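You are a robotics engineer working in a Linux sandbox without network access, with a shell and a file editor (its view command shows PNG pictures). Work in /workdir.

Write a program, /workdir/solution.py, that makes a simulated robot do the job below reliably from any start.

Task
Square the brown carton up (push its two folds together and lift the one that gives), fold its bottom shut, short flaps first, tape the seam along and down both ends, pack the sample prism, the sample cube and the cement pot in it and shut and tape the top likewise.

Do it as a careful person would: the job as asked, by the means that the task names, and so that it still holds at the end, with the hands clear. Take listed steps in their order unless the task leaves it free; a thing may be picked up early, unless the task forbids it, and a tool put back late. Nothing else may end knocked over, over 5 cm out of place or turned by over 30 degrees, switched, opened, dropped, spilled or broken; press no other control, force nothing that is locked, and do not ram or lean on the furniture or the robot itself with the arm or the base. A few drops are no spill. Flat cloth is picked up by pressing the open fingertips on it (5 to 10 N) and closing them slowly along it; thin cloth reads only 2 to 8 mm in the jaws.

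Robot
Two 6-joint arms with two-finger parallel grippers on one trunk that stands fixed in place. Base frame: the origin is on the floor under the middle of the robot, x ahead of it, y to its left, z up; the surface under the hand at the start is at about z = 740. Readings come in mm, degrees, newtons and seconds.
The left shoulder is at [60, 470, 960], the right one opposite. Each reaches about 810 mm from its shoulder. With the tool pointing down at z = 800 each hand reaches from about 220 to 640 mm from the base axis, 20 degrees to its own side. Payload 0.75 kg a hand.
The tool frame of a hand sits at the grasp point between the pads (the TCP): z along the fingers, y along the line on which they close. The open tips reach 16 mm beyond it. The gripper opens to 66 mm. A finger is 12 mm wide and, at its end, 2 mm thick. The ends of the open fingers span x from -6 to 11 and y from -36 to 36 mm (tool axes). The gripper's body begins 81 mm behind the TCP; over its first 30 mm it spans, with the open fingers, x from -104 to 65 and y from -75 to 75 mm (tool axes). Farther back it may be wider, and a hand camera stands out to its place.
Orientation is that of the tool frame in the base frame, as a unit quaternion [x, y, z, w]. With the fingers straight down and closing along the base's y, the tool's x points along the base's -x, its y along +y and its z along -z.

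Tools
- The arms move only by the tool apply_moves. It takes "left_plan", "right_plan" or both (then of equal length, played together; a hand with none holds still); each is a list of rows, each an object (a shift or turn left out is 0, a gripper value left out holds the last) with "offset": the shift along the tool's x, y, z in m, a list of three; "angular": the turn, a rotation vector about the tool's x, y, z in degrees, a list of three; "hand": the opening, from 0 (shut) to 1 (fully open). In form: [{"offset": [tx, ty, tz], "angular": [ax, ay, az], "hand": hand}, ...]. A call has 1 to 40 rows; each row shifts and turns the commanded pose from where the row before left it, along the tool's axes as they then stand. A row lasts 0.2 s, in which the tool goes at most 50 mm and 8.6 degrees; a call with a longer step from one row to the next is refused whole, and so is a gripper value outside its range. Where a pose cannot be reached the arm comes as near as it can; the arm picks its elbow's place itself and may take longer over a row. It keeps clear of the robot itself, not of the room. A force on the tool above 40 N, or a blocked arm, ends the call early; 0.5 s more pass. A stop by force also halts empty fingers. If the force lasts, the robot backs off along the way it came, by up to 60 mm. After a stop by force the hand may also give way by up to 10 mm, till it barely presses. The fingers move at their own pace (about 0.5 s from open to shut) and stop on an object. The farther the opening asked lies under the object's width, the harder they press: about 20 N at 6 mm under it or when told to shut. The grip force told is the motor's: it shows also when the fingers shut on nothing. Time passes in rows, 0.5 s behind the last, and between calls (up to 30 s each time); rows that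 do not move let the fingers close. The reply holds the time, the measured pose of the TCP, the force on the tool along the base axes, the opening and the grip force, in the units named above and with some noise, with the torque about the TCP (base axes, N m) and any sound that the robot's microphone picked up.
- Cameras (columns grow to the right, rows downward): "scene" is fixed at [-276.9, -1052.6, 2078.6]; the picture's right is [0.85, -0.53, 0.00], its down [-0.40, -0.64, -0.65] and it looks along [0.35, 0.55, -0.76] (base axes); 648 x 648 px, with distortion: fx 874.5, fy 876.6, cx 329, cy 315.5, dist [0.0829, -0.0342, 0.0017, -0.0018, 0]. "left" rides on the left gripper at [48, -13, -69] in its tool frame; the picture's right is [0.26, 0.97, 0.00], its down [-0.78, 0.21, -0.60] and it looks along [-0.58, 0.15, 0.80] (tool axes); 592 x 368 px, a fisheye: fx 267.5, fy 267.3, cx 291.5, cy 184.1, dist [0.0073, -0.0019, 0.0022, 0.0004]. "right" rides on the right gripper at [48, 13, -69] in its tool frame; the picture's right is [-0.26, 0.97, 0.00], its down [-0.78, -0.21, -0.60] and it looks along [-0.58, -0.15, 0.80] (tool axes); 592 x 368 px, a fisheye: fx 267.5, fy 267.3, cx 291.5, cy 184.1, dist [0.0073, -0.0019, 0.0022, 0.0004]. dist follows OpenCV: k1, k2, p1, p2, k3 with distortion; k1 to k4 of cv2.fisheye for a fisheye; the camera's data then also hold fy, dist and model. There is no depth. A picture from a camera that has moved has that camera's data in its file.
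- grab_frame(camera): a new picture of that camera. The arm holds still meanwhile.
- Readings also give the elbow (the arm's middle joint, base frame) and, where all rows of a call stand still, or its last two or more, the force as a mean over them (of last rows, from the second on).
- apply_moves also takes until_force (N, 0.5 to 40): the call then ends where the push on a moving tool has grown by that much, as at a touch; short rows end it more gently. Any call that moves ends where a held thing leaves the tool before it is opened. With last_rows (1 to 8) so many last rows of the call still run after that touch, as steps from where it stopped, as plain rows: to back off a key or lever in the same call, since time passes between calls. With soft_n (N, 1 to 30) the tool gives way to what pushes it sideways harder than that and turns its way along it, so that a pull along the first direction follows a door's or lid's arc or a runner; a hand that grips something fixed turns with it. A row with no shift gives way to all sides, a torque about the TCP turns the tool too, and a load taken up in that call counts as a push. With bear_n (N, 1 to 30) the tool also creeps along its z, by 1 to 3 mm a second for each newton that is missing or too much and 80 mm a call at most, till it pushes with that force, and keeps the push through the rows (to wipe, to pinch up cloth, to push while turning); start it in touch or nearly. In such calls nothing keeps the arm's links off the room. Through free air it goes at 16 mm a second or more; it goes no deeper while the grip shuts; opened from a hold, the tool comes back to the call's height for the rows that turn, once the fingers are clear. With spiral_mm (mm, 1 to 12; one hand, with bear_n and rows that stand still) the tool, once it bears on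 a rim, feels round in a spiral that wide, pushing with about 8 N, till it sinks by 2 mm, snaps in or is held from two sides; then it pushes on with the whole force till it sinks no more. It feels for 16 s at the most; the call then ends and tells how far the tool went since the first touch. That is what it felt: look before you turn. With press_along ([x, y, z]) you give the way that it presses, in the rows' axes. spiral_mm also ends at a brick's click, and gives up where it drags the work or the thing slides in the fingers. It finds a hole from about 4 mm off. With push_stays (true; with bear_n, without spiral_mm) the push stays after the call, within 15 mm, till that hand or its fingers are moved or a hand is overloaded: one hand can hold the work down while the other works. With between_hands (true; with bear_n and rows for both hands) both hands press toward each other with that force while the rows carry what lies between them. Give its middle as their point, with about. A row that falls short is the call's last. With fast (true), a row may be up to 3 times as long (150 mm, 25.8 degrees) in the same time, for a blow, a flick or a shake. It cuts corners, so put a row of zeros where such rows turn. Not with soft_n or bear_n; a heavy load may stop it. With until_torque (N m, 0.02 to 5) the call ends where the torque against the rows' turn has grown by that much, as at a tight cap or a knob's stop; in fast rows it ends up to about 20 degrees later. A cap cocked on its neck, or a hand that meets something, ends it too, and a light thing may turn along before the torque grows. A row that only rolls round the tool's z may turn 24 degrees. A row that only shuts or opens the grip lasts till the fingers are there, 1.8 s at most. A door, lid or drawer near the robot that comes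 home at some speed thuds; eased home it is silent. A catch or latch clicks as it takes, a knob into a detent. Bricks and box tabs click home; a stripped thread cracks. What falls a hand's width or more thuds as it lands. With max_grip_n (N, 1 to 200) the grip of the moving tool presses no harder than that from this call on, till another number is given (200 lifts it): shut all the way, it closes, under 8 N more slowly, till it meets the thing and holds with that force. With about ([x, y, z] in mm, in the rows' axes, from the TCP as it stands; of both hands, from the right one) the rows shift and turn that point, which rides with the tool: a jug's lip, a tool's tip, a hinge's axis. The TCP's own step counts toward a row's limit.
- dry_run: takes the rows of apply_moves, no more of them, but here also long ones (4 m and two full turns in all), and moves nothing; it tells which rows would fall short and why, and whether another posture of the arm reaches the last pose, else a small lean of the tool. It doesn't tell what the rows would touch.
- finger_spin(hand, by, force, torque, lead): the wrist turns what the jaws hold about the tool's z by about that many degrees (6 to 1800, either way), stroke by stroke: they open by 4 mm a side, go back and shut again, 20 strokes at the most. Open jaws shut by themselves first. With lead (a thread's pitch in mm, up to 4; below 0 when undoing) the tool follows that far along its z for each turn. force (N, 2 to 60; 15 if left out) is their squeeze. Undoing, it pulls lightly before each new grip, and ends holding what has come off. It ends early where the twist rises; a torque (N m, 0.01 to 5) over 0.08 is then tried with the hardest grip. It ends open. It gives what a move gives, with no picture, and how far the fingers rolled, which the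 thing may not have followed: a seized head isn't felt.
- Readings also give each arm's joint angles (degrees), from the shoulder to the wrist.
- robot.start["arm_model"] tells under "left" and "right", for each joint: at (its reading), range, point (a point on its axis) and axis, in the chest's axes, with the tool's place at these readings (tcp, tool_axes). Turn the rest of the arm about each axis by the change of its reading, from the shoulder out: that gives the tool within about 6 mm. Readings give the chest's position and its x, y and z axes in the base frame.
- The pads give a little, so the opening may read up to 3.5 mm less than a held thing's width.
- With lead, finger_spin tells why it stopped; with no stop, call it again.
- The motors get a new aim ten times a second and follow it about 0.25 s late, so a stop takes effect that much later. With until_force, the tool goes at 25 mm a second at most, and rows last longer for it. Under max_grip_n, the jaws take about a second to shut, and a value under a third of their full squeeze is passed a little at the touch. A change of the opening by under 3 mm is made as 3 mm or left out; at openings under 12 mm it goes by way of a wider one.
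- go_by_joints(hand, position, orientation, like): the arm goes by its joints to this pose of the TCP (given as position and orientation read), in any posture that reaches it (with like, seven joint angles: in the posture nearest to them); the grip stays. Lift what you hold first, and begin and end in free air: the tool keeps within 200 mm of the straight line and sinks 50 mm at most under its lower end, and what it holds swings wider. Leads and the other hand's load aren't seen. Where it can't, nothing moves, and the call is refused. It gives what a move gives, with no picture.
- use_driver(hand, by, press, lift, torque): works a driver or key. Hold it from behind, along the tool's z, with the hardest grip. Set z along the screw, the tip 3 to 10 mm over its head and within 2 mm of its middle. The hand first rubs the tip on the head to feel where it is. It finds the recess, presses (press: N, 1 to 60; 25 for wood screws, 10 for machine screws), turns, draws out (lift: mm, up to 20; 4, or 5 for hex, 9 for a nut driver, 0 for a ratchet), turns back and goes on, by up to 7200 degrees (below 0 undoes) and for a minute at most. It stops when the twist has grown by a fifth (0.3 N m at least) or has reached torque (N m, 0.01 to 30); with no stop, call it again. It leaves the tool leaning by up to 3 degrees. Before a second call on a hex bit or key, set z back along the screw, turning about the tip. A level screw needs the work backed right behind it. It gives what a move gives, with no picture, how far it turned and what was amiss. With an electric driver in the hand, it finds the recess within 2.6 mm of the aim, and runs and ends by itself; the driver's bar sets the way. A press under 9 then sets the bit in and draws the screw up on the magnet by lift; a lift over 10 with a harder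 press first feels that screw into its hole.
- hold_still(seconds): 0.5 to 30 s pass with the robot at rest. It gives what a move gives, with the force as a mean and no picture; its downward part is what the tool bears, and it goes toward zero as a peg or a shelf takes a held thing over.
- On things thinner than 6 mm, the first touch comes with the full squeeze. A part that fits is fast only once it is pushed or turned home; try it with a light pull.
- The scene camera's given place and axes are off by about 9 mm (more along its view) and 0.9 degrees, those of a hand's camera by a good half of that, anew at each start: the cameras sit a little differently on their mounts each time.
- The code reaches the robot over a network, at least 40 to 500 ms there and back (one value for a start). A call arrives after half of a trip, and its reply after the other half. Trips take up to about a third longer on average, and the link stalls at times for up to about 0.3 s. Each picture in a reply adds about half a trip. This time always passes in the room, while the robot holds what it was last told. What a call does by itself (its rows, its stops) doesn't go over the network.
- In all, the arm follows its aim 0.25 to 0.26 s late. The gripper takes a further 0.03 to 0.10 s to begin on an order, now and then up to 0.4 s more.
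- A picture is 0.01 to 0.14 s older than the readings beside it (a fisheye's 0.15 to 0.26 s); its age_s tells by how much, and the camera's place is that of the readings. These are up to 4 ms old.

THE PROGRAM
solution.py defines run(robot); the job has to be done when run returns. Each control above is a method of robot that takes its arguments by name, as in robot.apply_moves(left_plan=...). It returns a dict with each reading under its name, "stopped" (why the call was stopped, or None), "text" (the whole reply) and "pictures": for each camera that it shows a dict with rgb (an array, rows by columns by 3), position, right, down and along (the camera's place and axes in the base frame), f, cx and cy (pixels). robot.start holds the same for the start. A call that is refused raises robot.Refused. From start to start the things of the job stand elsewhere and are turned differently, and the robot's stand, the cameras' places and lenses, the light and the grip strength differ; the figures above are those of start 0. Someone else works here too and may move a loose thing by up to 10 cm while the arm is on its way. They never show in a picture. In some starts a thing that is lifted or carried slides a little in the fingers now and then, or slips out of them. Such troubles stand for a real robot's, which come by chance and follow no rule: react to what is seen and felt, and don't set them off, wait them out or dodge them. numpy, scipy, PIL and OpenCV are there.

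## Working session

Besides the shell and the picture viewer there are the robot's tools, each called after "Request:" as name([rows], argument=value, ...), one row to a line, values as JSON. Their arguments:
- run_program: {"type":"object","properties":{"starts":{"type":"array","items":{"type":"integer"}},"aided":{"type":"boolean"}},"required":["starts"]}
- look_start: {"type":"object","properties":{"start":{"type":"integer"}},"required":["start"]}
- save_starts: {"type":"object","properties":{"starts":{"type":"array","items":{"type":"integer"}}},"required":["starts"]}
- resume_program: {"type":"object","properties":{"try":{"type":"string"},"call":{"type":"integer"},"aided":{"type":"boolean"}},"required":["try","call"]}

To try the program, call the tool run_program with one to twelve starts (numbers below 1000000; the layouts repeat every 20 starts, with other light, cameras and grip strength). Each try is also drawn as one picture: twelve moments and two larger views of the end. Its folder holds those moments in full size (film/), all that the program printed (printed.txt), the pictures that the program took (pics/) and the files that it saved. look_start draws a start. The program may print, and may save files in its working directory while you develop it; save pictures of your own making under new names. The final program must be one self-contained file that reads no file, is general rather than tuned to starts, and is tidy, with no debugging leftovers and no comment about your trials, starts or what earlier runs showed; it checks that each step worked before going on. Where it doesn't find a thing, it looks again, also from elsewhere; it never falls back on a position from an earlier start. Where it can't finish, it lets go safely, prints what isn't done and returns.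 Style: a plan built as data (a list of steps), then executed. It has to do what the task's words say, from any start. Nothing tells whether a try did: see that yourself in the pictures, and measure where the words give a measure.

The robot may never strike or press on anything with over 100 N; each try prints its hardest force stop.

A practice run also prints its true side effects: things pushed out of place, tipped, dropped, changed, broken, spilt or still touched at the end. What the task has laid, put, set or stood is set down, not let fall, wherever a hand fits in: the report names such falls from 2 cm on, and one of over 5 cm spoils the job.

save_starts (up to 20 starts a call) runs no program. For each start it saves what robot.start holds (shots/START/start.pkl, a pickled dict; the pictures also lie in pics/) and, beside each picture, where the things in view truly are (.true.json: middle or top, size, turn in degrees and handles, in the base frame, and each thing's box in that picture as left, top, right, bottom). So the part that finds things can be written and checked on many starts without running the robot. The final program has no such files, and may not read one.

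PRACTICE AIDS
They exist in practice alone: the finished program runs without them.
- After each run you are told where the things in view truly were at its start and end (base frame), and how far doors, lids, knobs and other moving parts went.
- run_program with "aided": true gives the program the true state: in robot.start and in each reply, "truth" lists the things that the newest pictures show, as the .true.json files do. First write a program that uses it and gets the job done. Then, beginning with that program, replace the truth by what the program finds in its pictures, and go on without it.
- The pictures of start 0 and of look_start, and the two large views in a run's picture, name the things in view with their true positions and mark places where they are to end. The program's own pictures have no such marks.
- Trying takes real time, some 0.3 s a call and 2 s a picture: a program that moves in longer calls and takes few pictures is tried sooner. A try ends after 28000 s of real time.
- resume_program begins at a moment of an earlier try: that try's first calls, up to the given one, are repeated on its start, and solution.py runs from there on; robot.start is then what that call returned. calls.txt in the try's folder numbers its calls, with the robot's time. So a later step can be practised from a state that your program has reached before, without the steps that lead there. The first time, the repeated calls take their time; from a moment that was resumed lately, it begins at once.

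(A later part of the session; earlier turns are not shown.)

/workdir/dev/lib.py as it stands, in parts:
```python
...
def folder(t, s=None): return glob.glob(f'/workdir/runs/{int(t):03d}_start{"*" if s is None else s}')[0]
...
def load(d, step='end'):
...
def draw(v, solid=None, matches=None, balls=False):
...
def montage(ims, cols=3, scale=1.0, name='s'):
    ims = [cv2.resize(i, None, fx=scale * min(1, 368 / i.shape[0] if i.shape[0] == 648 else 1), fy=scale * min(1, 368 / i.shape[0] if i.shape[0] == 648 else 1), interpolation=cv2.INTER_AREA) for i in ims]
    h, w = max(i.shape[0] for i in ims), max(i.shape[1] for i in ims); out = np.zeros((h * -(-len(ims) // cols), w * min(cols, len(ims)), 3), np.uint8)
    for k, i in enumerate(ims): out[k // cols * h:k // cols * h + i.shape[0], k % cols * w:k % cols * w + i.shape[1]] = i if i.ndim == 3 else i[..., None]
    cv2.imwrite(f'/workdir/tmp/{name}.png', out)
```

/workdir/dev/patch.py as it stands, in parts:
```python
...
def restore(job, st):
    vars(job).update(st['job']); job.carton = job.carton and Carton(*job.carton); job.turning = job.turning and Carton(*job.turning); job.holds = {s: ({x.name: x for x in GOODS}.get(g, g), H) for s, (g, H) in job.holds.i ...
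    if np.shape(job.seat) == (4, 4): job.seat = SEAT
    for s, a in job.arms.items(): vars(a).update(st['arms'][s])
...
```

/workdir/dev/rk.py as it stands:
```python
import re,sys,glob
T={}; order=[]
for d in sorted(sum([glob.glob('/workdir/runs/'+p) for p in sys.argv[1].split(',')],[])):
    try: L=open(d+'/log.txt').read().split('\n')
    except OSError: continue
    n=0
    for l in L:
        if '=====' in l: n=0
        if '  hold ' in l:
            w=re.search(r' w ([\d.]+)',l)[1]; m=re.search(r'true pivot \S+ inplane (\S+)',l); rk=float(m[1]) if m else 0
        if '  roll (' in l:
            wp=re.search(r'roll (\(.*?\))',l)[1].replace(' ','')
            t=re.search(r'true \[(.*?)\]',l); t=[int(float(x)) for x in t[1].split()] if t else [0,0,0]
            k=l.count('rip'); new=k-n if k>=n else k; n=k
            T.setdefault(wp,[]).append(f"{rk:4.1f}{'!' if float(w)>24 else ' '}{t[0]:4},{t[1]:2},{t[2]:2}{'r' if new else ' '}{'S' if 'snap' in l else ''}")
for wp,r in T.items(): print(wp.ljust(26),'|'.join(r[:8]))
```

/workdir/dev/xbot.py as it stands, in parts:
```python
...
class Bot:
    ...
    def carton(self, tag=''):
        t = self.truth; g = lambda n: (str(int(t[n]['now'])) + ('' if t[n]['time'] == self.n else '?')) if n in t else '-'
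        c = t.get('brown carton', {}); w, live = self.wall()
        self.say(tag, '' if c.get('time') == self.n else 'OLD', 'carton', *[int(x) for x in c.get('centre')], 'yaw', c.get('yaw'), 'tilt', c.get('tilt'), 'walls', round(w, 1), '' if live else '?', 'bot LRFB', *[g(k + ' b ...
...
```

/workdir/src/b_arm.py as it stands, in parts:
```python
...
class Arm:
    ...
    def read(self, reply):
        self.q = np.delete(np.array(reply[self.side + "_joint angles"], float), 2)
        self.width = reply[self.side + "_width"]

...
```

View /workdir/runs/093_start19/film.png

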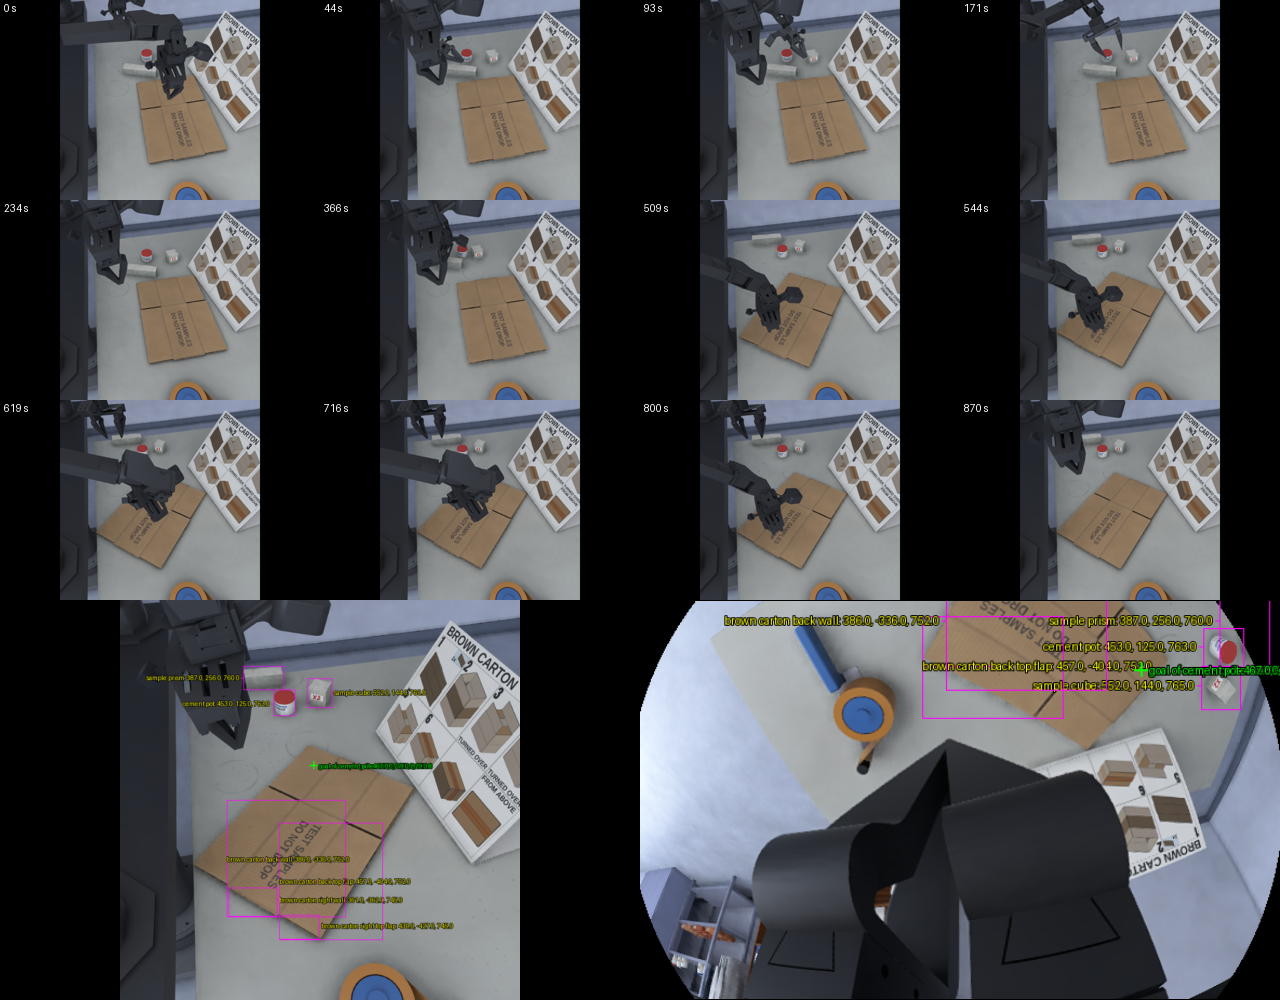

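```bash
cd /workdir && grep -n "  ! " runs/093_start19/log.txt | cut -c1-150 | head; python3 - <<'E'
exec(open('/workdir/dev/lib.py').read())
job,views=load(folder(93,19),'survey')
for v in views:
    if v.n<150 and v.camera!='scene': print(v.n,v.camera[0],v.q.round().astype(int),v.tools[v.camera][:3,3].round().astype(int), end=' | ')
E
sed -n 1,60p runs/093_start19/calls.txt | awk '{printf "%s:%s ", $1, substr($4,1,4)}'
```

```text
6:[45]   ! {'stopped': 'stopped (left hand): the force on the tool passed its limit at 40 N (the readings are from after the stop); the commanded pose
7:[50]   ! {'stopped': 'stopped (left hand): the force on the tool passed its limit at 40 N (the readings are from after the stop); the commanded pose
8:[51]   ! {'stopped': 'stopped (left hand): the force on the tool passed its limit at 40 N (the readings are from after the stop); the commanded pose
9:[60]   ! {'stopped': 'stopped (left hand): the force on the tool passed its limit at 40 N (the readings are from after the stop); the commanded pose
10:[61]   ! {'stopped': 'stopped (left hand): the force on the tool passed its limit at 40 N (the readings are from after the stop); the commanded pos
10 l [55 30 43 20 84 92] [ 325  -31 1102] | 15 r [ 22  -4  87  13 104   1] [ 331 -313 1104] | 20 l [ 45  38  71  40  42 -23] [430 -28 912] | 26 l [ 55  34  94 -49 -18 140] [389 -68 897] | 30 l [ 67  45  72 107 -33 143] [ 406 -104  889] | 35 l [  76   59   36  -56   51 -136] [ 360 -177  942] | 39 l [  47   30   94  -53  -15 -116] [465 -15 938] | 44 l [ 34  56  52  69  41 146] [563 -24 895] | 49 l [ 67  56  42 -22  35 117] [ 389 -175  906] | 55 l [ 67  44  72 -73  32 -37] [411 -96 899] | 59 l [  50   55   44   12   33 -132] [508 -95 896] | 66 l [ 39  34  88 104  34  45] [472 -11 955] | 71 r [  2   2 100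  16  78  -5] [ 426 -400 1012] | 76 r [ 63   8 130 110 -70 133] [ 351 -286  931] | 81 r [ -39    6  136 -104  -69 -136] [ 399 -511  940] | 88 r [  60   51   50  -56  103 -130] [ 450 -123  945] | 93 r [ 56  -8 148 -90  45 -94] [ 345 -303  928] | 97 r [  -8   -4  144 -114  -38  136] [ 372 -403  886] | 103 r [ 52  37  60 -32  89 148] [ 456 -137  955] | 108 r [-31  53  53  54 116  29] [ 525 -576  939] | 112 r [ 50  -7 128 -42  42 149] [ 355 -254  947] | 117 r [-23  -1 147  95  36 114] [ 400 -489  886] | 125 l [50 35 54 20 95 43] [327  44 987] | 128 l [36 11 94 12 90 16] [320 232 981] | 131 l [16 31 62 21 90 38] [513 270 988] | 134 l [30 37 51 26 78 51] [512 117 991] | 137 l [30 20 81 25 77 53] [421 176 979] | 143 r [-8 11 91 -2 88  8] [ 429 -523  988] | 146 r [-26  18  81  -5  89 -77] [ 425 -669  985] | 1:go_b 2:go_b 3:go_b 4:go_b 5:go_b 6:grab 7:go_b 8:go_b 9:hold 10:grab 11:go_b 12:go_b 13:go_b 14:hold 15:grab 16:go_b 17:go_b 18:go_b 19:hold 20:grab 21:go_b 22:go_b 23:go_b 24:go_b 25:hold 26:grab 27:go_b 28:go_b 29:hold 30:grab 31:go_b 32:go_b 33:go_b 34:hold 35:grab 36:go_b 37:go_b 38:hold 39:grab 40:go_b 41:go_b 42:go_b 43:hold 44:grab 45:go_b 46:go_b 47:go_b 48:hold 49:grab 50:go_b 51:go_b 52:go_b 53:go_b 54:hold 55:grab 56:go_b 57:go_b 58:hold 59:grab 60:go_b 
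```

```bash
cd /workdir && cat > dev/c <<'E'
#!/bin/bash
# compact filter for log lines
sed -E "s/front wall \[[^]]*\]//; s/ +/ /g; s/\. / /g; s/\.\]/]/g; s/\[ /[/g; s/ \]/]/g; s/'rip'/r/g; s/, /,/g; s/ tilt 90//; s/ cent / /; s/\.0\b//g; s/(\.[0-9])[0-9]\b/\1/g; s/ roll / /; s/'//g" | cut -c1-${W:-160}
E
chmod +x dev/c; awk '/===== take gun/{on=1} on' runs/093_start18/log.txt | grep -v "raised\|fold\|crossing\|  hold \|  carton\|on roll" | dev/c | head -48
```

```text
[442] ===== take gun clock 700 cpu 63
[442] handy [True True] [27.9 128.3]
[449] seen blue tape gun [497.0 -627.8] 29.4 (183,0.5) | true [496,-628,769] yaw 29 tilt 0
[457] gun width 22
[458] ! {stopped: stopped in row 7 (right hand): the held thing left the tool; the commanded pose is now the measured one}
[459] TROUBLE stopped in row 7 (right hand): the held thing left the tool
[459] ===== centre bottom clock 730 cpu 64
[460] let go True [7.6 10.6 61.8]
[463] ===== shut bottom clock 737 cpu 64
[463] ===== take gun clock 737 cpu 64
[471] gun [494.1 -635.8 740] 29.6 [0 0 1] 317 0.6 [97,-41,-44,-43,-97,-85,-140,-83,-54,-142]
[471] seen blue tape gun [494.1 -635.8] 29.6 None | true [493,-636,769] yaw 29 tilt 0 OLD1
[471] handy [True True] [35.8 131.3]
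[476] seen blue tape gun [493.9 -635.7] 29.5 (186,0.6) | true [493,-636,769] yaw 29 tilt 0
[486] gun width 22
[493] ===== tape bottom clock 793 cpu 75
[503] (-156,70,-68) sw 21.9/22.3 rk -0.7 at [-152 1 68] pitch -68 true [-152 -0 69] [] [244,-128,881] yaw -88 82 85
[507] (-156,40,-78) sw 22.1/21.9 rk -0.8 at [-153 1 37] pitch -75 true [-153 2 40] [] [244,-128,881] yaw -88 82 85
[511] (-156,15,-86) sw 22.3/22.5 rk -0.8 at [-153 -1 12] pitch -78 true [-155 -1 14] [] [244,-128,881] yaw -88 82 85
[515] (-138,15,-86) sw 22.5/22.1 rk -0.7 at [-135 -1 11] pitch -80 true [-137 1 13] [] [244,-128,881] yaw -88 83 85
[516] ! {heard: r}
[519] (-135.5,15,-86,3,0,6.3) sw 22.2/22 rk 4.3 at [-132 -1 11] pitch -78 true [-133 0 16] [r] [244,-128,881] yaw -88 83 86
[526] (-135.5,28,-82,4.5,0,6.3) sw 22.4/22.1 rk 7.2 at [-131 5 24] pitch -75 true [-125 7 28] [] [239,-142,881] yaw -88 82 86
[530] (-135.5,40,-78,4.5,0,6.3) sw 21.6/21.6 rk 5.7 at [-125 9 39] pitch -75 true [-126 9 42] [] [239,-142,881] yaw -88 82 86
[534] (-135.5,40,-78,5.5,0,6.3) sw 21.5/21.1 rk 5.8 at [-124 8 38] pitch -75 true [-124 9 42] [] [238,-144,881] yaw -88 82 86
[538] (-135.5,40,-78,6.5,0,6.3) sw 21.6/21.6 rk 6.1 at [-119 9 38] pitch -75 true [-117 9 41] [] [236,-150,881] yaw -88 81 86
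[542] (-135.5,40,-78,7.5,0,6.3) sw 21.7/21.5 rk 5.7 at [-116 8 39] pitch -76 true [-116 9 42] [] [235,-151,881] yaw -88 81 86
[546] (-135.5,40,-78,8.5,0,6.3) sw 21.5/21.7 rk 5.8 at [-116 11 39] pitch -76 true [-115 10 43] [] [235,-151,881] yaw -88 81 86
[546] TROUBLE the tape does not take on the cartons end
[546] ===== centre bottom clock 858 cpu 86
[547] let go True [4.1 9.4 63.6]
[549] ! {heard: snap}
[558] ===== shut bottom clock 898 cpu 87
[558] ===== take gun clock 898 cpu 87
[558] handy [True True] [27.9 128.3]
[565] seen blue tape gun [499.1 -635.1] 25.6 (217,0.6) | true [499,-636,769] yaw 26 tilt 0
[573] gun width 22
[580] ===== tape bottom clock 938 cpu 89
[590] (-156,70,-68) sw 25.3/25.8 rk -0.7 at [-153 0 69] pitch -68 true [-153 0 70] [] [235,-151,881] yaw -88 84 90
[594] (-156,40,-78) sw 25.8/26 rk -0.7 at [-155 -1 38] pitch -77 true [-156 -0 40] [] [235,-151,881] yaw -88 84 90
[598] (-156,15,-86) sw 26.4/26.4 rk -0.6 at [-155 -3 17] pitch -79 true [-154 -2 18] [] [235,-151,881] yaw -88 84 90
[602] (-138,15,-86) sw 26.3/26.1 rk -0.6 at [-137 2 15] pitch -82 true [-137 3 17] [] [235,-151,881] yaw -88 85 90
[606] (-135.5,15,-86,3,0,6.3) sw 25.9/25.8 rk 1.5 at [-115 3 10] pitch -84 true [-117 3 12] [] [235,-151,881] yaw -88 85 90
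[610] (-135.5,15,-86,4,0,6.3) sw 26/25.5 rk 2.3 at [-115 1 7] pitch -84 true [-118 3 9] [] [235,-151,881] yaw -88 85 90
[614] (-135.5,15,-86,5,0,6.3) sw 26.2/26.2 rk 2.9 at [-116 1 8] pitch -83 true [-116 2 9] [] [235,-151,881] yaw -88 85 90
[618] (-135.5,15,-86,6,0,6.3) sw 26.2/26.1 rk 4 at [-115 3 15] pitch -82 true [-117 4 16] [] [235,-151,881] yaw -88 85 90
[622] (-135.5,15,-86,7,0,6.3) sw 26/25.5 rk 4.7 at [-115 8 5] pitch -82 true [-115 10 8] [] [235,-151,881] yaw -88 85 90
[626] (-135.5,15,-86,8,0,6.3) sw 25.9/25.7 rk 5.6 at [-115 9 15] pitch -81 true [-116 11 17] [] [235,-151,881] yaw -88 85 90
```

```bash
cd /workdir && for s in 18 17 15; do echo "-- $s"; grep -E "  held \[|let go True|stopped:|stopped'" runs/093_start$s/log.txt | W=70 dev/c; done; grep -E "\(-156, 70" runs/093_start1[3-8]/log.txt | dev/c | sed 's/runs.093_//; s/.log.txt//' | awk '{print $1,$(NF-1),$NF}' | tr '\n' ';'
```

```text
-- 18
[442] held [7.2 9.3 57.6]
[458] ! {stopped: stopped in row 7 (right hand): the held thing left t
[460] let go True [7.6 10.6 61.8]
[547] let go True [4.1 9.4 63.6]
[627] let go True [2.8 10.0 57.7]
[705] let go True [2.4 9.8 57.8]
-- 17
[369] held [3.4 10.8 58.3]
[676] ! {stopped: stopped in row 6 (left hand): the held thing left th
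[866] held [8.3 9.1 57.1]
[883] ! {stopped: stopped in row 9 (right hand): the held thing left t
[885] let go True [8.9 8.9 58.4]
-- 15
[161] ! {stopped: stopped in row 6 (left hand): the held thing left th
[482] held [5.9 2.4 56.4]
[929] held [6.3 11.9 56.7]
[947] ! {stopped: stopped in row 29 (right hand): the held thing left 
[949] let go True [6.9 12.5 57.7]
[972] ! {stopped: stopped in row 14 (right hand): the held thing left 
[974] let go True [8.3 14.2 64.4]
[1254] held [9.0 8.6 60.0]
start13:[465] 87 90;start13:[904] 90 87;start14:[434] 88 90;start14:[879] 90 88;start15:[513] 90 90;start15:[1015] 82 79;start15:[1284] 88 86;start16:[453] 87 90;start16:[938] 90 87;start17:[399] 87 90;start17:[926] 87 85;start18:[503] 82 85;start18:[590] 84 90;start18:[668] 85 90;start18:[750] 85 90;
```

```bash
cd /workdir && awk '/===== take gun again/{on=1} on' runs/093_start15/log.txt | grep -v "raised\|fold\|crossing\|  hold \|  carton\|on roll\|heard\|handy\|  tape " | dev/c | sed -E 's/ sw [^ ]+//; s/ at \[[^]]*\]//; s/pitch //; s/yaw //' | awk '/TROUBLE/{t++} t<=2' | tail -n +14 | head -48
```

```text
[959] seen blue tape gun [432.3 -569] -39.8 None | true [423,-569,767] -40 tilt 176
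[966] seen blue tape gun [429.3 -569.2] -41.3 (137,0.7) | true [423,-569,767] -40 tilt 176
[971] gun width 22.4
[972] ! {stopped: stopped in row 14 (right hand): the held thing left the tool; the commanded pose is now the measured one}
[973] TROUBLE stopped in row 14 (right hand): the held thing left the tool
[973] ===== centre top clock 1395 cpu 133
[974] let go True [8.3 14.2 64.4]
[976] ===== pack prism clock 1401 cpu 133
[976] ===== pack cube clock 1401 cpu 133
[976] ===== pack pot clock 1401 cpu 133
[976] ===== shut top clock 1401 cpu 133
[976] ===== take gun again clock 1401 cpu 133
[984] gun [425.1 -531.5 796] -40.1 [0.0 0 -1] 183 0.6 [-45,-87,2,59,-21,-84,-16,-127,-17,-92]
[984] seen blue tape gun [425.1 -531.5] -40.1 None | true [415,-532,767] -41 tilt 176
[991] seen blue tape gun [421.8 -532.4] -42.1 (128,0.6) | true [415,-532,767] -41 tilt 176
[999] gun width 22.4
[1006] ===== tape top clock 1459 cpu 142
[1015] (-156,70,-68) rk 0.1 -68 true [-156 -3 72] [] [403,-78,797] -91 82 79
[1019] (-156,40,-78) rk -0.8 -76 true [-156 -2 42] [] [403,-78,797] -91 82 79
[1023] (-156,15,-86) rk -0.9 -78 true [-160 -0 11] [] [403,-78,797] -91 82 79
[1027] (-138,15,-86) rk -0.4 -79 true [-141 -4 11] [] [403,-78,797] -91 82 79
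[1031] (-135.5,15,-86,3,0,6.3) rk 5.9 -77 true [-134 -8 14] [r] [403,-78,797] -91 82 79
[1038] (-135.5,28,-82,4.5,0,6.3) rk 6.5 -75 true [-136 -6 25] [r] [403,-78,797] -91 82 79
[1042] (-135.5,40,-78,4.5,0,6.3) rk 4.4 -77 true [-136 -4 36] [r] [403,-78,797] -91 82 79
[1046] (-135.5,50,-74,4.5,0,6.3) rk 6 -75 true [-136 -5 44] [r] [403,-78,797] -91 82 79
[1050] (-135.5,57,-70,2,0,5) rk 5.8 -70 true [-136 5 56] [] [403,-79,797] -91 82 79
[1054] (-135.5,66,-66,0.5,0,2) rk 0.8 -67 true [-132 0 62] [] [403,-79,797] -91 82 79
[1058] (-122,74,-63) rk 1.1 -63 true [-125 -4 76] [] [403,-79,797] -91 82 79
[1062] (-108,72,-62) rk 1.4 -61 true [-112 2 79] [] [403,-78,797] -91 83 82
[1066] (-108,68,-62,0.7,5,0.7) rk 1.6 -61 true [-109 -0 73] [r] [403,-78,797] -91 86 86
[1070] (-104,68,-62,1,8,3.3) rk 3.3 -61 true [-102 1 73] [r,r] [403,-78,797] -91 86 86
[1074] (-88,68,-62,1,10,5.5) rk 5.3 -61 true [-89 1 74] [r,r] [403,-78,797] -91 86 86
[1078] (-68,68,-63,1,10,6.3) rk 6.3 -62 true [-72 0 73] [r,r,r] [403,-78,797] -91 86 86
[1086] (-40,67,-62,1,10,6.3) rk 6.4 -61 true [-49 -7 73] [r] [403,-79,797] -91 87 87
[1090] (0,67,-60,1,10,6.3) rk 6.4 -59 true [-6 -6 73] [r,r,r] [403,-79,797] -91 87 87
[1094] (40,67,-58,1,9,6.3) rk 6.3 -57 true [38 -8 72] [r,r,r,r] [403,-79,797] -91 87 87
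[1098] (75,68,-52,0.5,7,6.3) rk 6 -51 true [67 -7 72] [r,r,r,r,r,r] [403,-79,797] -91 87 87
[1102] (100,68,-45,0.5,5.5,6.3) rk 6 -45 true [99 -1 73] [r,r,r,r,r,r,r] [403,-79,797] -91 87 87
[1106] (112,68,-38,0.5,4.5,6) rk 6 -38 true [111 -1 72] [r,r,r,r,r,r,r,r] [403,-79,797] -91 87 87
[1110] (114,69,-35,0,3,4) rk 5.4 -34 true [112 -2 72] [] [403,-79,797] -91 87 87
[1114] (116,69,-35,0,1.5,1) rk 1.8 -34 true [113 1 72] [] [403,-79,797] -91 87 87
[1118] (120,72,-35,0,0,-1.5) rk -0.6 -34 true [117 -2 72] [] [403,-79,797] -91 87 87
[1122] (139,68,-35) rk -0.6 -35 true [134 -3 70] [] [403,-79,797] -91 87 87
[1126] (141,48,-35) rk -0.6 -35 true [140 -1 45] [] [403,-79,797] -91 87 87
[1130] (135.5,46,-35,-2.5,0,-3.5,-2) rk -4 -36 true [139 -1 42] [] [403,-79,797] -91 87 87
[1134] (135.5,46,-35,-4.5,0,-6,-4) rk -5.9 -35 true [139 -3 48] [] [403,-78,797] -91 87 87
[1138] (135.5,36,-35,-5.5,0,-6.3,-6) rk -6 -34 true [134 -11 44] [] [402,-76,797] -93 87 87
[1142] (135.5,26,-35,-5.5,0,-6.3,-6) rk -5.8 -34 true [135 -12 31] [] [402,-76,797] -93 87 87
```

```bash
cd /workdir && awk '/===== take gun again/{on=1} on' runs/093_start15/log.txt | grep -v "raised\|fold\|crossing\|  hold \|on roll\|heard\|handy\|  tape \|===== pack" | dev/c | sed -E 's/ sw [^ ]+//; s/ at \[[^]]*\]//; s/pitch //; s/yaw //; s/upright //; s/shear [^ ]* \[[^]]*\]//' | awk -F'[][]' '$2>1142' | awk -F'[][]' '($2<1165) || ($2>1375 && $2<1520)' | awk '!/carton \[/ || (c++%4==0)' | head -50
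```

```text
[1146] (135.5,15,-35,-5.5,0,-6.3,-6) rk -5.9 -34 true [134 -12 22] [] [402,-76,797] -93 87 87
[1150] (135.5,4,-35,-5.5,0,-6.3,-6) rk -6 -34 true [135 -11 11] [] [402,-76,797] -93 87 87
[1154] (135.5,4,-42,-3.2,0,-6.3,-5) rk -6.1 -41 true [135 -10 12] [] [402,-76,797] -93 87 87
[1158] (135.5,4,-50,-3.2,0,-6.3,-5) rk -6.1 -50 true [135 -6 8] [snap] [402,-76,797] -93 87 87
[1162] (135.5,4,-57,-3.2,0,-6.3,-5) rk -6.1 -57 true [135 -7 10] [snap] [402,-73,797] -93 87 87
[1379] (114,69,-35,0,3,4) rk 3.5 -35 true [117 16 69] [] [355,-30,797] -93 89 88
[1383] (116,69,-35,0,1.5,1) rk 0.4 -36 true [121 15 69] [] [355,-30,797] -93 89 88
[1387] (120,72,-35,0,0,-1.5) rk -1 -35 true [118 -2 78] [] [354,-30,797] -93 89 88
[1391] (139,68,-35) rk -0.8 -35 true [134 -3 71] [] [354,-30,797] -93 89 88
[1395] (141,48,-35) rk -0.1 -34 true [139 -1 51] [] [354,-30,797] -93 89 88
[1399] (135.5,46,-35,-2.5,0,-3.5,-2) rk -3.1 -35 true [139 0 47] [] [354,-30,797] -93 89 88
[1403] (135.5,46,-35,-4.5,0,-6,-4) rk -6.7 -35 true [140 -7 49] [] [354,-30,797] -93 89 88
[1407] (135.5,36,-35,-5.5,0,-6.3,-6) rk -6.6 -35 true [140 -6 39] [r] [354,-30,797] -93 89 88
[1411] (135.5,26,-35,-5.5,0,-6.3,-6) rk -6.7 -35 true [141 -6 27] [r,r] [354,-30,797] -93 89 88
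[1415] (135.5,15,-35,-5.5,0,-6.3,-6) rk -6.7 -36 true [140 -6 17] [r,r] [354,-30,797] -93 89 88
[1419] (135.5,4,-35,-5.5,0,-6.3,-6) rk -6.6 -35 true [141 -5 5] [r] [354,-30,797] -93 89 88
[1423] (135.5,4,-42,-3.2,0,-6.3,-5) rk -6.8 -42 true [140 -4 6] [r] [354,-30,797] -93 89 88
[1427] (135.5,4,-50,-3.2,0,-6.3,-5) rk -7.1 -51 true [142 -2 5] [r,snap] [354,-30,797] -93 89 88
[1431] (135.5,4,-57,-3.2,0,-6.3,-5) rk -7.4 -59 true [144 -2 6] [r,snap] [354,-29,797] -92 89 88
[1435] (170,2,-50) rk -6.8 -50 true [167 1 4] [r,snap] [354,-29,797] -92 90 88
[1439] (300,12,-50) rk -6.7 -50 true [298 -2 13] [r,snap] [354,-29,797] -92 90 88
[1440] TROUBLE the tape has not gone on in one strip
[1440] ===== centre top clock 2007 cpu 226
[1441] let go False [24.8 -15.4 148.4]
[1461] carton [269.5 -27.0] -91.1  (18,lr,195,0.9) | true [352,-27,797] -91 87.9 89 89 88 89
[1461] carton [269.9 -26.9] -90.9  (18,lr,129,0.5) | true [352,-27,797] -91 87.9 89 89 88 89
[1461] carton [269.5 -27.1] -91.1  (18,lr,189,0.9) | true [352,-27,797] -91 87.9 89 89 88 89
[1481] carton [269.7 -31.0] -91.0  (18,lr,236,0.6) | true [352,-27,797] -91 87.9 89 89 88 89
[1495] carton [269.9 -33.8] -91.0  (18,lr,232,0.6) | true [352,-27,797] -91 87.9 89 89 88 89
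[1509] carton [270.0 -32.6] -90.9  (18,lr,224,0.6) | true [352,-27,797] -91 87.9 89 89 88 89
[1509] TROUBLE the carton does not stay in its place
[1509] ===== centre top clock 2124 cpu 247
[1510] let go False [-177.3 -4.2 208.9]
```

```bash
cd /workdir && awk '/===== take gun again/{on=1} on' runs/093_start15/log.txt | grep -v "raised\|fold\|crossing\|  hold \|on roll\|heard\|handy\|  tape \|===== pack" | dev/c | sed -E 's/ sw [^ ]+//; s/ at \[[^]]*\]//; s/pitch //; s/yaw //; s/upright //; s/shear [^ ]* \[[^]]*\]//' | awk -F'[][]' '($2>1285 && $2<1376) || ($2>1461 && $2<1482)' | head -40; cat > tmp/a.py <<'E'
exec(open('dev/lib.py').read())
job,views=load(folder(93,15))
vs=[v for v in views if 1455<=v.n<=1481]
print([(v.n,v.camera) for v in vs])
c=job.carton
ims=[draw(v,c.solid) for v in vs[-3:]]+[draw(v) for v in views if 1185<v.n<1200 and v.camera!='scene'][-3:]
montage(ims,3,0.75)
E
python3 tmp/a.py
```

```text
[1288] (-156,40,-78) rk -1 -75 true [-155 3 40] [] [402,-73,797] -93 88 86
[1292] (-156,15,-86) rk -0.3 -76 true [-159 1 16] [] [402,-73,797] -93 88 86
[1296] (-138,15,-86) rk -0.1 -79 true [-136 1 13] [] [402,-73,797] -93 88 86
[1300] (-135.5,15,-86,3,0,6.3) rk 6.1 -76 true [-134 -5 12] [r] [402,-73,797] -93 88 87
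[1303] carton [319.3 -69.6] -92.8  (18,l,95,0.9) | true [402,-73,797] -93 87.9 88 89? 87 89
[1307] (-135.5,28,-82,4.5,0,6.3) rk 4.7 -76 true [-134 -4 28] [r] [402,-73,797] -93 88 87
[1311] (-135.5,40,-78,4.5,0,6.3) rk 4.1 -76 true [-133 -1 35] [r] [402,-73,797] -93 88 87
[1315] (-135.5,50,-74,4.5,0,6.3) rk 4.1 -75 true [-133 -3 47] [r] [402,-73,797] -93 88 87
[1319] (-135.5,57,-70,2,0,5) rk 5.6 -70 true [-133 2 54] [] [402,-73,797] -93 88 87
[1323] (-135.5,66,-66,0.5,0,2) rk 0.9 -68 true [-131 3 61] [] [402,-73,797] -93 88 87
[1327] (-122,74,-63) rk 0.7 -63 true [-119 1 74] [] [402,-73,797] -93 88 87
[1331] (-108,72,-62) rk 0.9 -62 true [-109 -1 72] [] [402,-73,797] -93 88 87
[1335] (-108,68,-62,0.7,5,0.7) rk 0.8 -62 true [-109 0 71] [r] [402,-73,797] -93 88 87
[1339] (-104,68,-62,1,8,3.3) rk 2.3 -62 true [-99 1 72] [r,r] [402,-73,797] -93 88 87
[1343] (-88,68,-62,1,10,5.5) rk 3.4 -63 true [-80 0 72] [r,r] [402,-73,797] -93 88 87
[1347] (-68,68,-63,1,10,6.3) rk 3.6 -65 true [-60 0 71] [r,r,r] [402,-73,797] -93 88 87
[1351] carton [336.0 -39.1] -90.9  (18,l,24,0.2) | true [355,-30,797] -93 87.9 88 89 87 89
[1351] carton [271.9 -26.2] -92.3  (130,l,56,0.8) | true [355,-30,797] -93 87.9 88 89 87 89
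[1355] (-40,67,-62,1,10,6.3) rk 5 -63 true [-23 40 70] [] [355,-30,797] -93 89 87
[1359] (0,67,-60,1,10,6.3) rk 6 -61 true [9 41 71] [] [355,-30,797] -93 89 87
[1363] (40,67,-58,1,9,6.3) rk 5.8 -59 true [48 23 70] [] [355,-30,797] -93 89 87
[1367] (75,68,-52,0.5,7,6.3) rk 5.2 -53 true [74 16 71] [snap] [355,-30,797] -93 89 88
[1371] (100,68,-45,0.5,5.5,6.3) rk 5.3 -46 true [100 17 70] [snap] [355,-30,797] -93 89 88
[1375] (112,68,-38,0.5,4.5,6) rk 5.4 -39 true [114 15 69] [snap] [355,-30,797] -93 89 88
[1474] carton [268.2 -23.9] -91.2  (18,lr,127,0.3) | true [352,-27,797] -91 87.9 89 89 88 89
[1474] carton [268.2 -23.9] -91.2  (130,lr,127,0.3) | true [352,-27,797] -91 87.9 89 89 88 89
[1481] carton [269.7 -31.0] -91.0  (18,lr,236,0.6) | true [352,-27,797] -91 87.9 89 89 88 89
[1481] carton [269.7 -31.0] -91.0  (130,lr,236,0.6) | true [352,-27,797] -91 87.9 89 89 88 89
[(1457, 'scene'), (1459, 'left'), (1461, 'right'), (1470, 'scene'), (1472, 'left'), (1474, 'right'), (1477, 'scene'), (1479, 'left'), (1481, 'right')]
```

View /workdir/tmp/s.png

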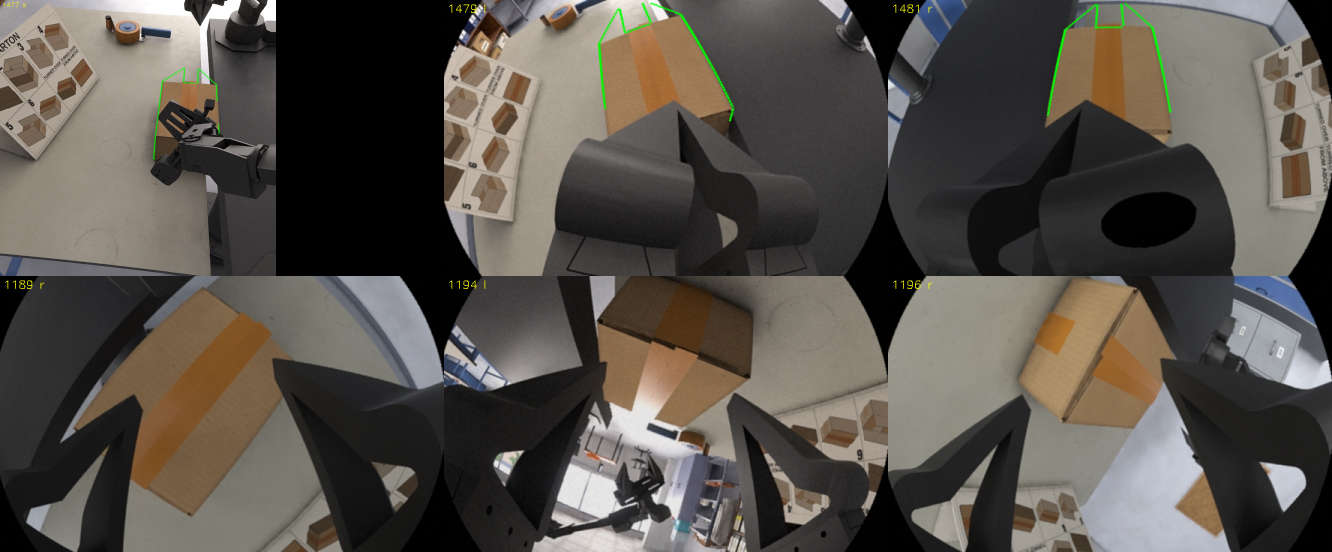

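```bash
cd /workdir && grep -E "^\[(1461|1474|121[0-9])\] +carton" runs/093_start15/log.txt | dev/c | sed 's/| true.*//; s/upright //; s/shear 9[0-9.]* //' | head -24; python3 dev/rk.py '092*' '093*' 2>&1 | tail -32 | cut -c1-130; sed -n '/^def merit/,/^$/p' src/c_vision.py
```

```text
[1210] carton [320 -69.2] -92.8 [90 90 90 90] (18,lr,262,0.9) 
[1210] carton [319.8 -69.2] -92.8 [6 -2 6 2] (18,lr,139,0.5) 
[1210] carton [319.9 -69.2] -92.6 [6 22 5 22] (18,lr,134,0.5) 
[1210] carton [319.9 -69.1] -92.6 [6 52 5 52] (18,lr,150,0.5) 
[1210] carton [319.9 -69.1] -92.6 [6 65 5 65] (18,lr,149,0.5) 
[1210] carton [319.9 -69.1] -92.6 [6 85 5 85] (18,lr,149,0.5) 
[1210] carton [319.6 -69.1] -92.8 [22 90 22 90] (18,lr,287,0.7) 
[1210] carton [320.1 -69.2] -92.8 [46 90 46 90] (18,lr,362,0.8) 
[1210] carton [319.9 -69.2] -92.7 [68 90 83 90] (18,lr,271,0.9) 
[1210] carton [320 -69.2] -92.8 [90 90 90 90] (18,lr,262,0.9) 
[1461] carton [269.5 -27.0] -91.1 [90 90 90 90] (18,lr,195,0.9) 
[1461] carton [269.9 -27.0] -90.9 [3 0 2 0] (18,lr,116,0.5) 
[1461] carton [269.8 -27.0] -91.0 [6 22 2 24] (18,lr,126,0.5) 
[1461] carton [269.8 -27.1] -91.0 [7 45 2 53] (18,lr,128,0.5) 
[1461] carton [269.9 -26.9] -90.9 [6 65 2 65] (18,lr,129,0.5) 
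[1461] carton [269.9 -26.8] -90.9 [6 85 2 85] (18,lr,129,0.5) 
[1461] carton [269.6 -26.8] -91.1 [22 90 22 90] (18,lr,207,0.8) 
[1461] carton [269.5 -27.0] -91.1 [45 90 45 90] (18,lr,275,0.9) 
[1461] carton [269.5 -27.1] -91.1 [69 90 69 90] (18,lr,189,0.9) 
[1461] carton [269.5 -27.0] -91.1 [90 90 90 90] (18,lr,195,0.9) 
[1474] carton [268.2 -23.9] -91.2 [45 90 49 90] (18,lr,127,0.3) 
[1474] carton [268.2 -23.9] -91.2 [45 90 49 90] (130,lr,127,0.3) 
(-88,68,-62,1,10,5.5)       6.2  -91, 2,68 | 6.5  -92, 2,67 | 6.0  -88, 9,68r| 6.5  -87, 8,69r| 6.9  -89, 9,69r| 6.1  -86, 9,67 | 
(-68,68,-63,1,10,6.3)       6.7  -78, 0,69r| 7.0  -73, 3,68r| 6.4  -66, 9,68r| 6.3  -66, 6,68r| 6.8  -67, 9,69r| 6.2  -64, 5,68r| 
(-40,67,-62,1,10,6.3)       7.1  -44, 2,69 | 6.9  -45, 2,67 | 6.2  -38, 8,69r| 6.9  -39, 7,69r| 6.7  -42, 8,68r| 6.6  -40, 7,69r| 
(0,67,-60,1,10,6.3)         6.8   -3, 5,69r| 6.9   -5, 3,67r| 6.2    1, 6,69r| 6.2    2, 9,69r| 6.8   -2, 6,69r| 6.2    2, 5,68r| 
(40,67,-58,1,9,6.3)         7.1   36, 2,69r| 6.6   37, 1,67r| 6.4   45,10,68r| 6.6   43, 7,69r| 6.6   41, 7,69r| 6.8   42, 5,68r| 
(75,68,-52,0.5,7,6.3)       7.1   72,-1,69r| 6.7   72,-1,67r| 6.5   79, 6,68r| 6.5   79, 6,68r| 6.6   77, 5,69r| 6.8   78, 6,68r| 
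(100,68,-45,0.5,5.5,6.3)    6.0   98, 3,67r| 6.6   98,-1,67r| 6.3  105,11,68r| 6.2  104, 7,68r| 6.4  106, 4,68r| 6.6  103, 2,68r| 
(112,68,-38,0.5,4.5,6)      7.0  108, 3,69 | 6.9  110,-1,69 | 6.2  116, 8,68 | 6.3  117, 4,68 | 6.5  116, 5,68 | 6.3  119, 3,67 | 
(114,69,-35,0,3,4)          4.8  112, 2,68 | 4.3  112,-1,68 | 3.5  119, 7,68 | 4.3  120, 3,68 | 4.7  117, 6,69 | 4.3  117, 4,68 | 
(116,69,-35,0,1.5,1)        1.0  110, 6,67 | 2.4  104, 5,68 | 1.0  120,10,69 | 0.6  121, 6,67 | 1.4  120, 9,68 | 0.9  120, 8,67 | 
(120,72,-35,0,0,-1.5)      -0.8  111, 9,68 |-0.2  110, 6,68 |-0.6  122,12,74 | 0.3  121, 9,74 |-0.5  122, 6,72 |-0.1  120, 8,74 |-
(139,68,-35)               -3.0  129, 9,61 |-4.2  134,13,57 |-0.3  141,12,69 | 0.0  139,11,71 |-0.4  141,11,69 |-0.2  141, 9,69 |-
(141,48,-35)               -5.2  132,10,41 |-4.8  129, 6,44 |-0.2  144,13,49 | 0.1  144,10,50 | 0.2  144,10,50 |-0.6  147,11,46 | 
(135.5,46,-35,-2.5,0,-3.5,-2) -5.9  132,12,34 |-5.4  130, 8,34 |-5.1  143,14,41 |-5.2  143,10,41 |-5.2  143,10,41 |-4.4  141,11,43
(135.5,46,-35,-4.5,0,-6,-4) -6.3  132, 9,35r|-6.4  130, 3,37r|-5.9  141, 7,42r|-5.5  140, 7,44r|-5.8  141, 5,43r|-6.2  142, 6,41r|
(135.5,36,-35,-5.5,0,-6.3,-6) -6.1  130, 6,29 |-5.9  129, 1,26 |-6.3  141, 6,38 |-6.2  141, 4,37 |-5.9  141, 3,36 |-5.8  140, 4,36
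(135.5,26,-35,-5.5,0,-6.3,-6) -6.4  130,10,19 |-6.2  129, 2,16r|-6.0  140, 7,27r|-5.7  139, 4,27r|-5.6  140, 5,27 |-5.4  140, 1,27
(135.5,15,-35,-5.5,0,-6.3,-6) -5.9  129, 9, 9r|-6.5  131, 2, 5 |-6.4  141, 7,16 |-5.7  139, 6,17 |-5.7  140, 5,15r|-6.1  142, 2,14
(135.5,4,-35,-5.5,0,-6.3,-6) -6.0  129, 9,-1 |-6.6  131, 1,-6rS|-6.5  141, 7, 5 |-5.7  140, 6, 6 |-6.6  142, 6, 3 |-6.1  142, 2, 3
(135.5,4,-42,-3.2,0,-6.3,-5) -6.0  130, 6, 2 |-6.3  130, 3,-3 S|-5.8  139, 9, 6 |-6.3  141, 7, 5 |-6.1  141, 7, 4 |-5.8  141, 1, 4
(135.5,4,-50,-3.2,0,-6.3,-5) -6.3  132, 2, 5 S|-6.0  131, 0, 1 S|-5.9  140, 6, 5 S|-6.2  142, 6, 5 S|-5.5  140, 6, 5 S|-6.0  143, 
(135.5,4,-57,-3.2,0,-6.3,-5) -5.9  134, 0, 7 S|-6.3  135, 1, 3 S|-6.1  145, 8, 6 S|-5.5  143, 5, 7 S|-5.9  145, 5, 6 S|-6.0  146, 
(170,2,-50)                -5.3  168, 2, 6 S|-5.3  164, 0, 3 S|-6.0  173, 5, 3 S|-5.5  175, 7, 2 S|-6.0  176, 6, 1 S|-6.0  176, 4,
(300,12,-50)               -5.8  299, 2,14 S|-5.5  292, 3,12 S|-5.7  301, 9,16 S|-6.1  306, 5,13 S|-6.2  305, 2,13 S|-5.6  304, 1,
(-135.5,15,-86,4,0,6.3)     6.6 -137,-5,18r| 6.3 -130,12,19 | 6.5 -130, 8,21r| 6.4 -130,10,15r| 6.4 -131, 6,12r| 6.5 -132, 4,14r
(-135.5,28,-82,4.5,0,6.3)   6.9 -142,-4,33 | 6.3 -129,11,26 | 6.6 -130,11,22 | 6.2 -131, 3,24 | 6.7 -134, 6,28 
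(-135.5,40,-78,4.5,0,6.3)   6.8 -143,-1,45r| 6.5 -130,10,41r| 6.5 -129,11,37 | 6.7 -132, 3,37 | 6.5 -133, 5,41r
(-135.5,50,-74,4.5,0,6.3)   6.7 -138, 4,60r| 6.8 -131,11,51 | 6.4 -130,14,48r| 6.6 -132, 7,48r| 6.8 -134, 9,50 
(-135.5,15,-86,5,0,6.3)     6.2 -129,12,22r
(-135.5,28,-82,5.5,0,6.3)   6.6 -130,17,28 
(-135.5,40,-78,5.5,0,6.3)   6.1 -128,14,41r
(-135.5,50,-74,5.5,0,6.3)   6.2 -129,18,49 
def merit(found, least):
    """By how many outline points a fit is better than one of the least share that counts."""
    return found.count * (1 - least / max(found.share, 0.01))
```

```bash
cd /workdir && cat > tmp/a.py <<'E'
exec(open('dev/lib.py').read())
d=folder(93,15); job,views=load(d)
D=pickle.load(open(d+'/dev.pkl','rb')); restore(job,pickle.loads([x for x in D['states'] if x[0]=='tape top'][0][2]))
ims=[]
for n in (1019,1027,1062,1090,1106,1126):
    v=[v for v in views if n-2<=v.n<=n and v.camera=='right'][-1]
    ims.append(draw(v,job.carton.solid))
montage(ims,3,0.8)
E
python3 tmp/a.py; sed -n '/^def outline_in/,$p' src/c_vision.py | sed -n '1,92p'
```

```text
def outline_in(view, solid, step=8):
    """The edge points at which a tint ends in the picture (of grey things, all in sight), with their normals."""
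    box, local, axis = solid.edge_points(step)
    points = solid.points(box, local)
    uv = view.project(points)
    tangent = unit(view.project(points + solid.frames[box, :3, axis]) - uv)
    line = Outline(box, local, uv, np.column_stack([-tangent[:, 1], tangent[:, 0]]))
    depth, origin = norm(points - view.T[:3, 3]), view.T[:3, 3]
    keep = view.sees(points) & (solid.cast(origin, unit(points - origin))[0] > depth - 1) & (solid.tints[box] != "")
    line = pick(line, keep)

    def own(pixels):
        distance, hit = solid.cast(origin, view.rays(line.uv + pixels * line.normal))
        return np.isfinite(distance) & (solid.tints[hit] == solid.tints[line.box])

    ahead, behind = ~own(0.2) & ~own(4) & own(-2), ~own(-0.2) & ~own(-4) & own(2)
    line.normal[behind] *= -1
    return pick(line, (ahead ^ behind) | (solid.tints[line.box] == "grey"))


def steps_across(view, solid, line, uv, width):
    """How much each outline point's tint falls across pixels uv (..., points, 2); 0 by the dark robot."""
    fall = np.zeros(uv.shape[:-1])
    for tint in set(solid.tints[line.box]):
        own = solid.tints[line.box] == tint
        inner, outer = (uv[..., own, :] + s * width * line.normal[own] for s in (-1, 1))
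        step = view.sample(tint, inner) - view.sample(tint, outer)
        if tint == "grey":
            step = 2 * np.abs(step)
        lit = view.sample("light", uv[..., own, :] + (width + 2) * line.normal[own]) > 0.36
        fall[..., own] = step * (lit | (tint in ("orange", "blue", "red")))
    return fall * view.framed(uv)


def match_edges(view, solid, reach, step=8):
    """The outline points that have an edge within reach, moved onto it; and how many were sought."""
    line = outline_in(view, solid, step)
    offsets = span(reach + 0.5, 0.5)
    fall = steps_across(view, solid, line, line.uv + offsets[:, None, None] * line.normal, 1.5)
    best = np.argmax(fall * (1 - 0.3 * np.abs(offsets) / reach)[:, None], 0)
    inner = np.clip(best, 1, len(offsets) - 2)
    a, b, c = (fall[inner + k, np.arange(len(best))] for k in (-1, 0, 1))
    offset = offsets[inner] + 0.5 * np.clip((a - c) / (2 * (a - 2 * b + c) - 1e-9), -1, 1)
    found = (b > 0.05) & (a > 0) & (c > 0) & (best == inner)
    sought = view.sample("light", line.uv + 3.5 * line.normal) > 0.36
    return pick(line._replace(uv=line.uv + offset[:, None] * line.normal), found), int((found | sought).sum())


def sweep(views, solid, moves, spacing=0):
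    """Of many rigid moves of a solid, `spacing` apart, the number of the one that lays its outline best on the pictures."""
    score = np.zeros(len(moves))
    for view in views:
        width = max(3.5, 0.8 * spacing * view.focal[0] / norm(solid.frames[:, :3, 3].mean(0) - view.T[:3, 3]))
        line = outline_in(view, solid)
        line = pick(line, slice(None, None, 1 + len(line.box) // 90))
        uv = view.project(apply(moves, solid.points(line.box, line.local)))
        score += np.clip(steps_across(view, solid, line, uv, width), -0.05, 0.13).sum(1)
    return np.argmax(score)


Fit = namedtuple("Fit", "x share count matches")


def fit(views, shape, sigma, reaches=(9, 6, 4, 3), step=8, slack=0):
    """The parameters x that lay shape(x) on the pictures' edges, and the share of its outline that then fits.

    In close pictures, `slack` millimetres count as one pixel."""
    x, sigma = np.zeros(len(sigma)), np.asarray(sigma, float)
    centres = shape(x).frames[:, :3, 3]
    scales = [np.clip(slack * view.focal[0] / np.percentile(norm(centres - view.T[:3, 3]), 25), 1, 3) for view in views]

    def misses(x):
        solid = shape(x)
        return np.concatenate([((view.project(solid.points(m.box, m.local)) - m.uv) * m.normal).sum(1) / scale
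                               for view, m, scale in zip(views, matches, scales)])

    for reach in reaches:
        matches, sought = zip(*(match_edges(view, shape(x), round(reach * scale), step) for view, scale in zip(views, scales)))
        x = robust_fit(misses, x, sigma, max(1.0, reach / 3))
    count = int((np.abs(misses(x)) < 1.6).sum())
    return Fit(x, count / max(sum(sought), 1), count, matches)


def merit(found, least):
    """By how many outline points a fit is better than one of the least share that counts."""
    return found.count * (1 - least / max(found.share, 0.01))


class TopView:
    """Pictures laid flat on a level plane: rows run along x, columns along y."""

    def __init__(self, x_range, y_range, cell):
```

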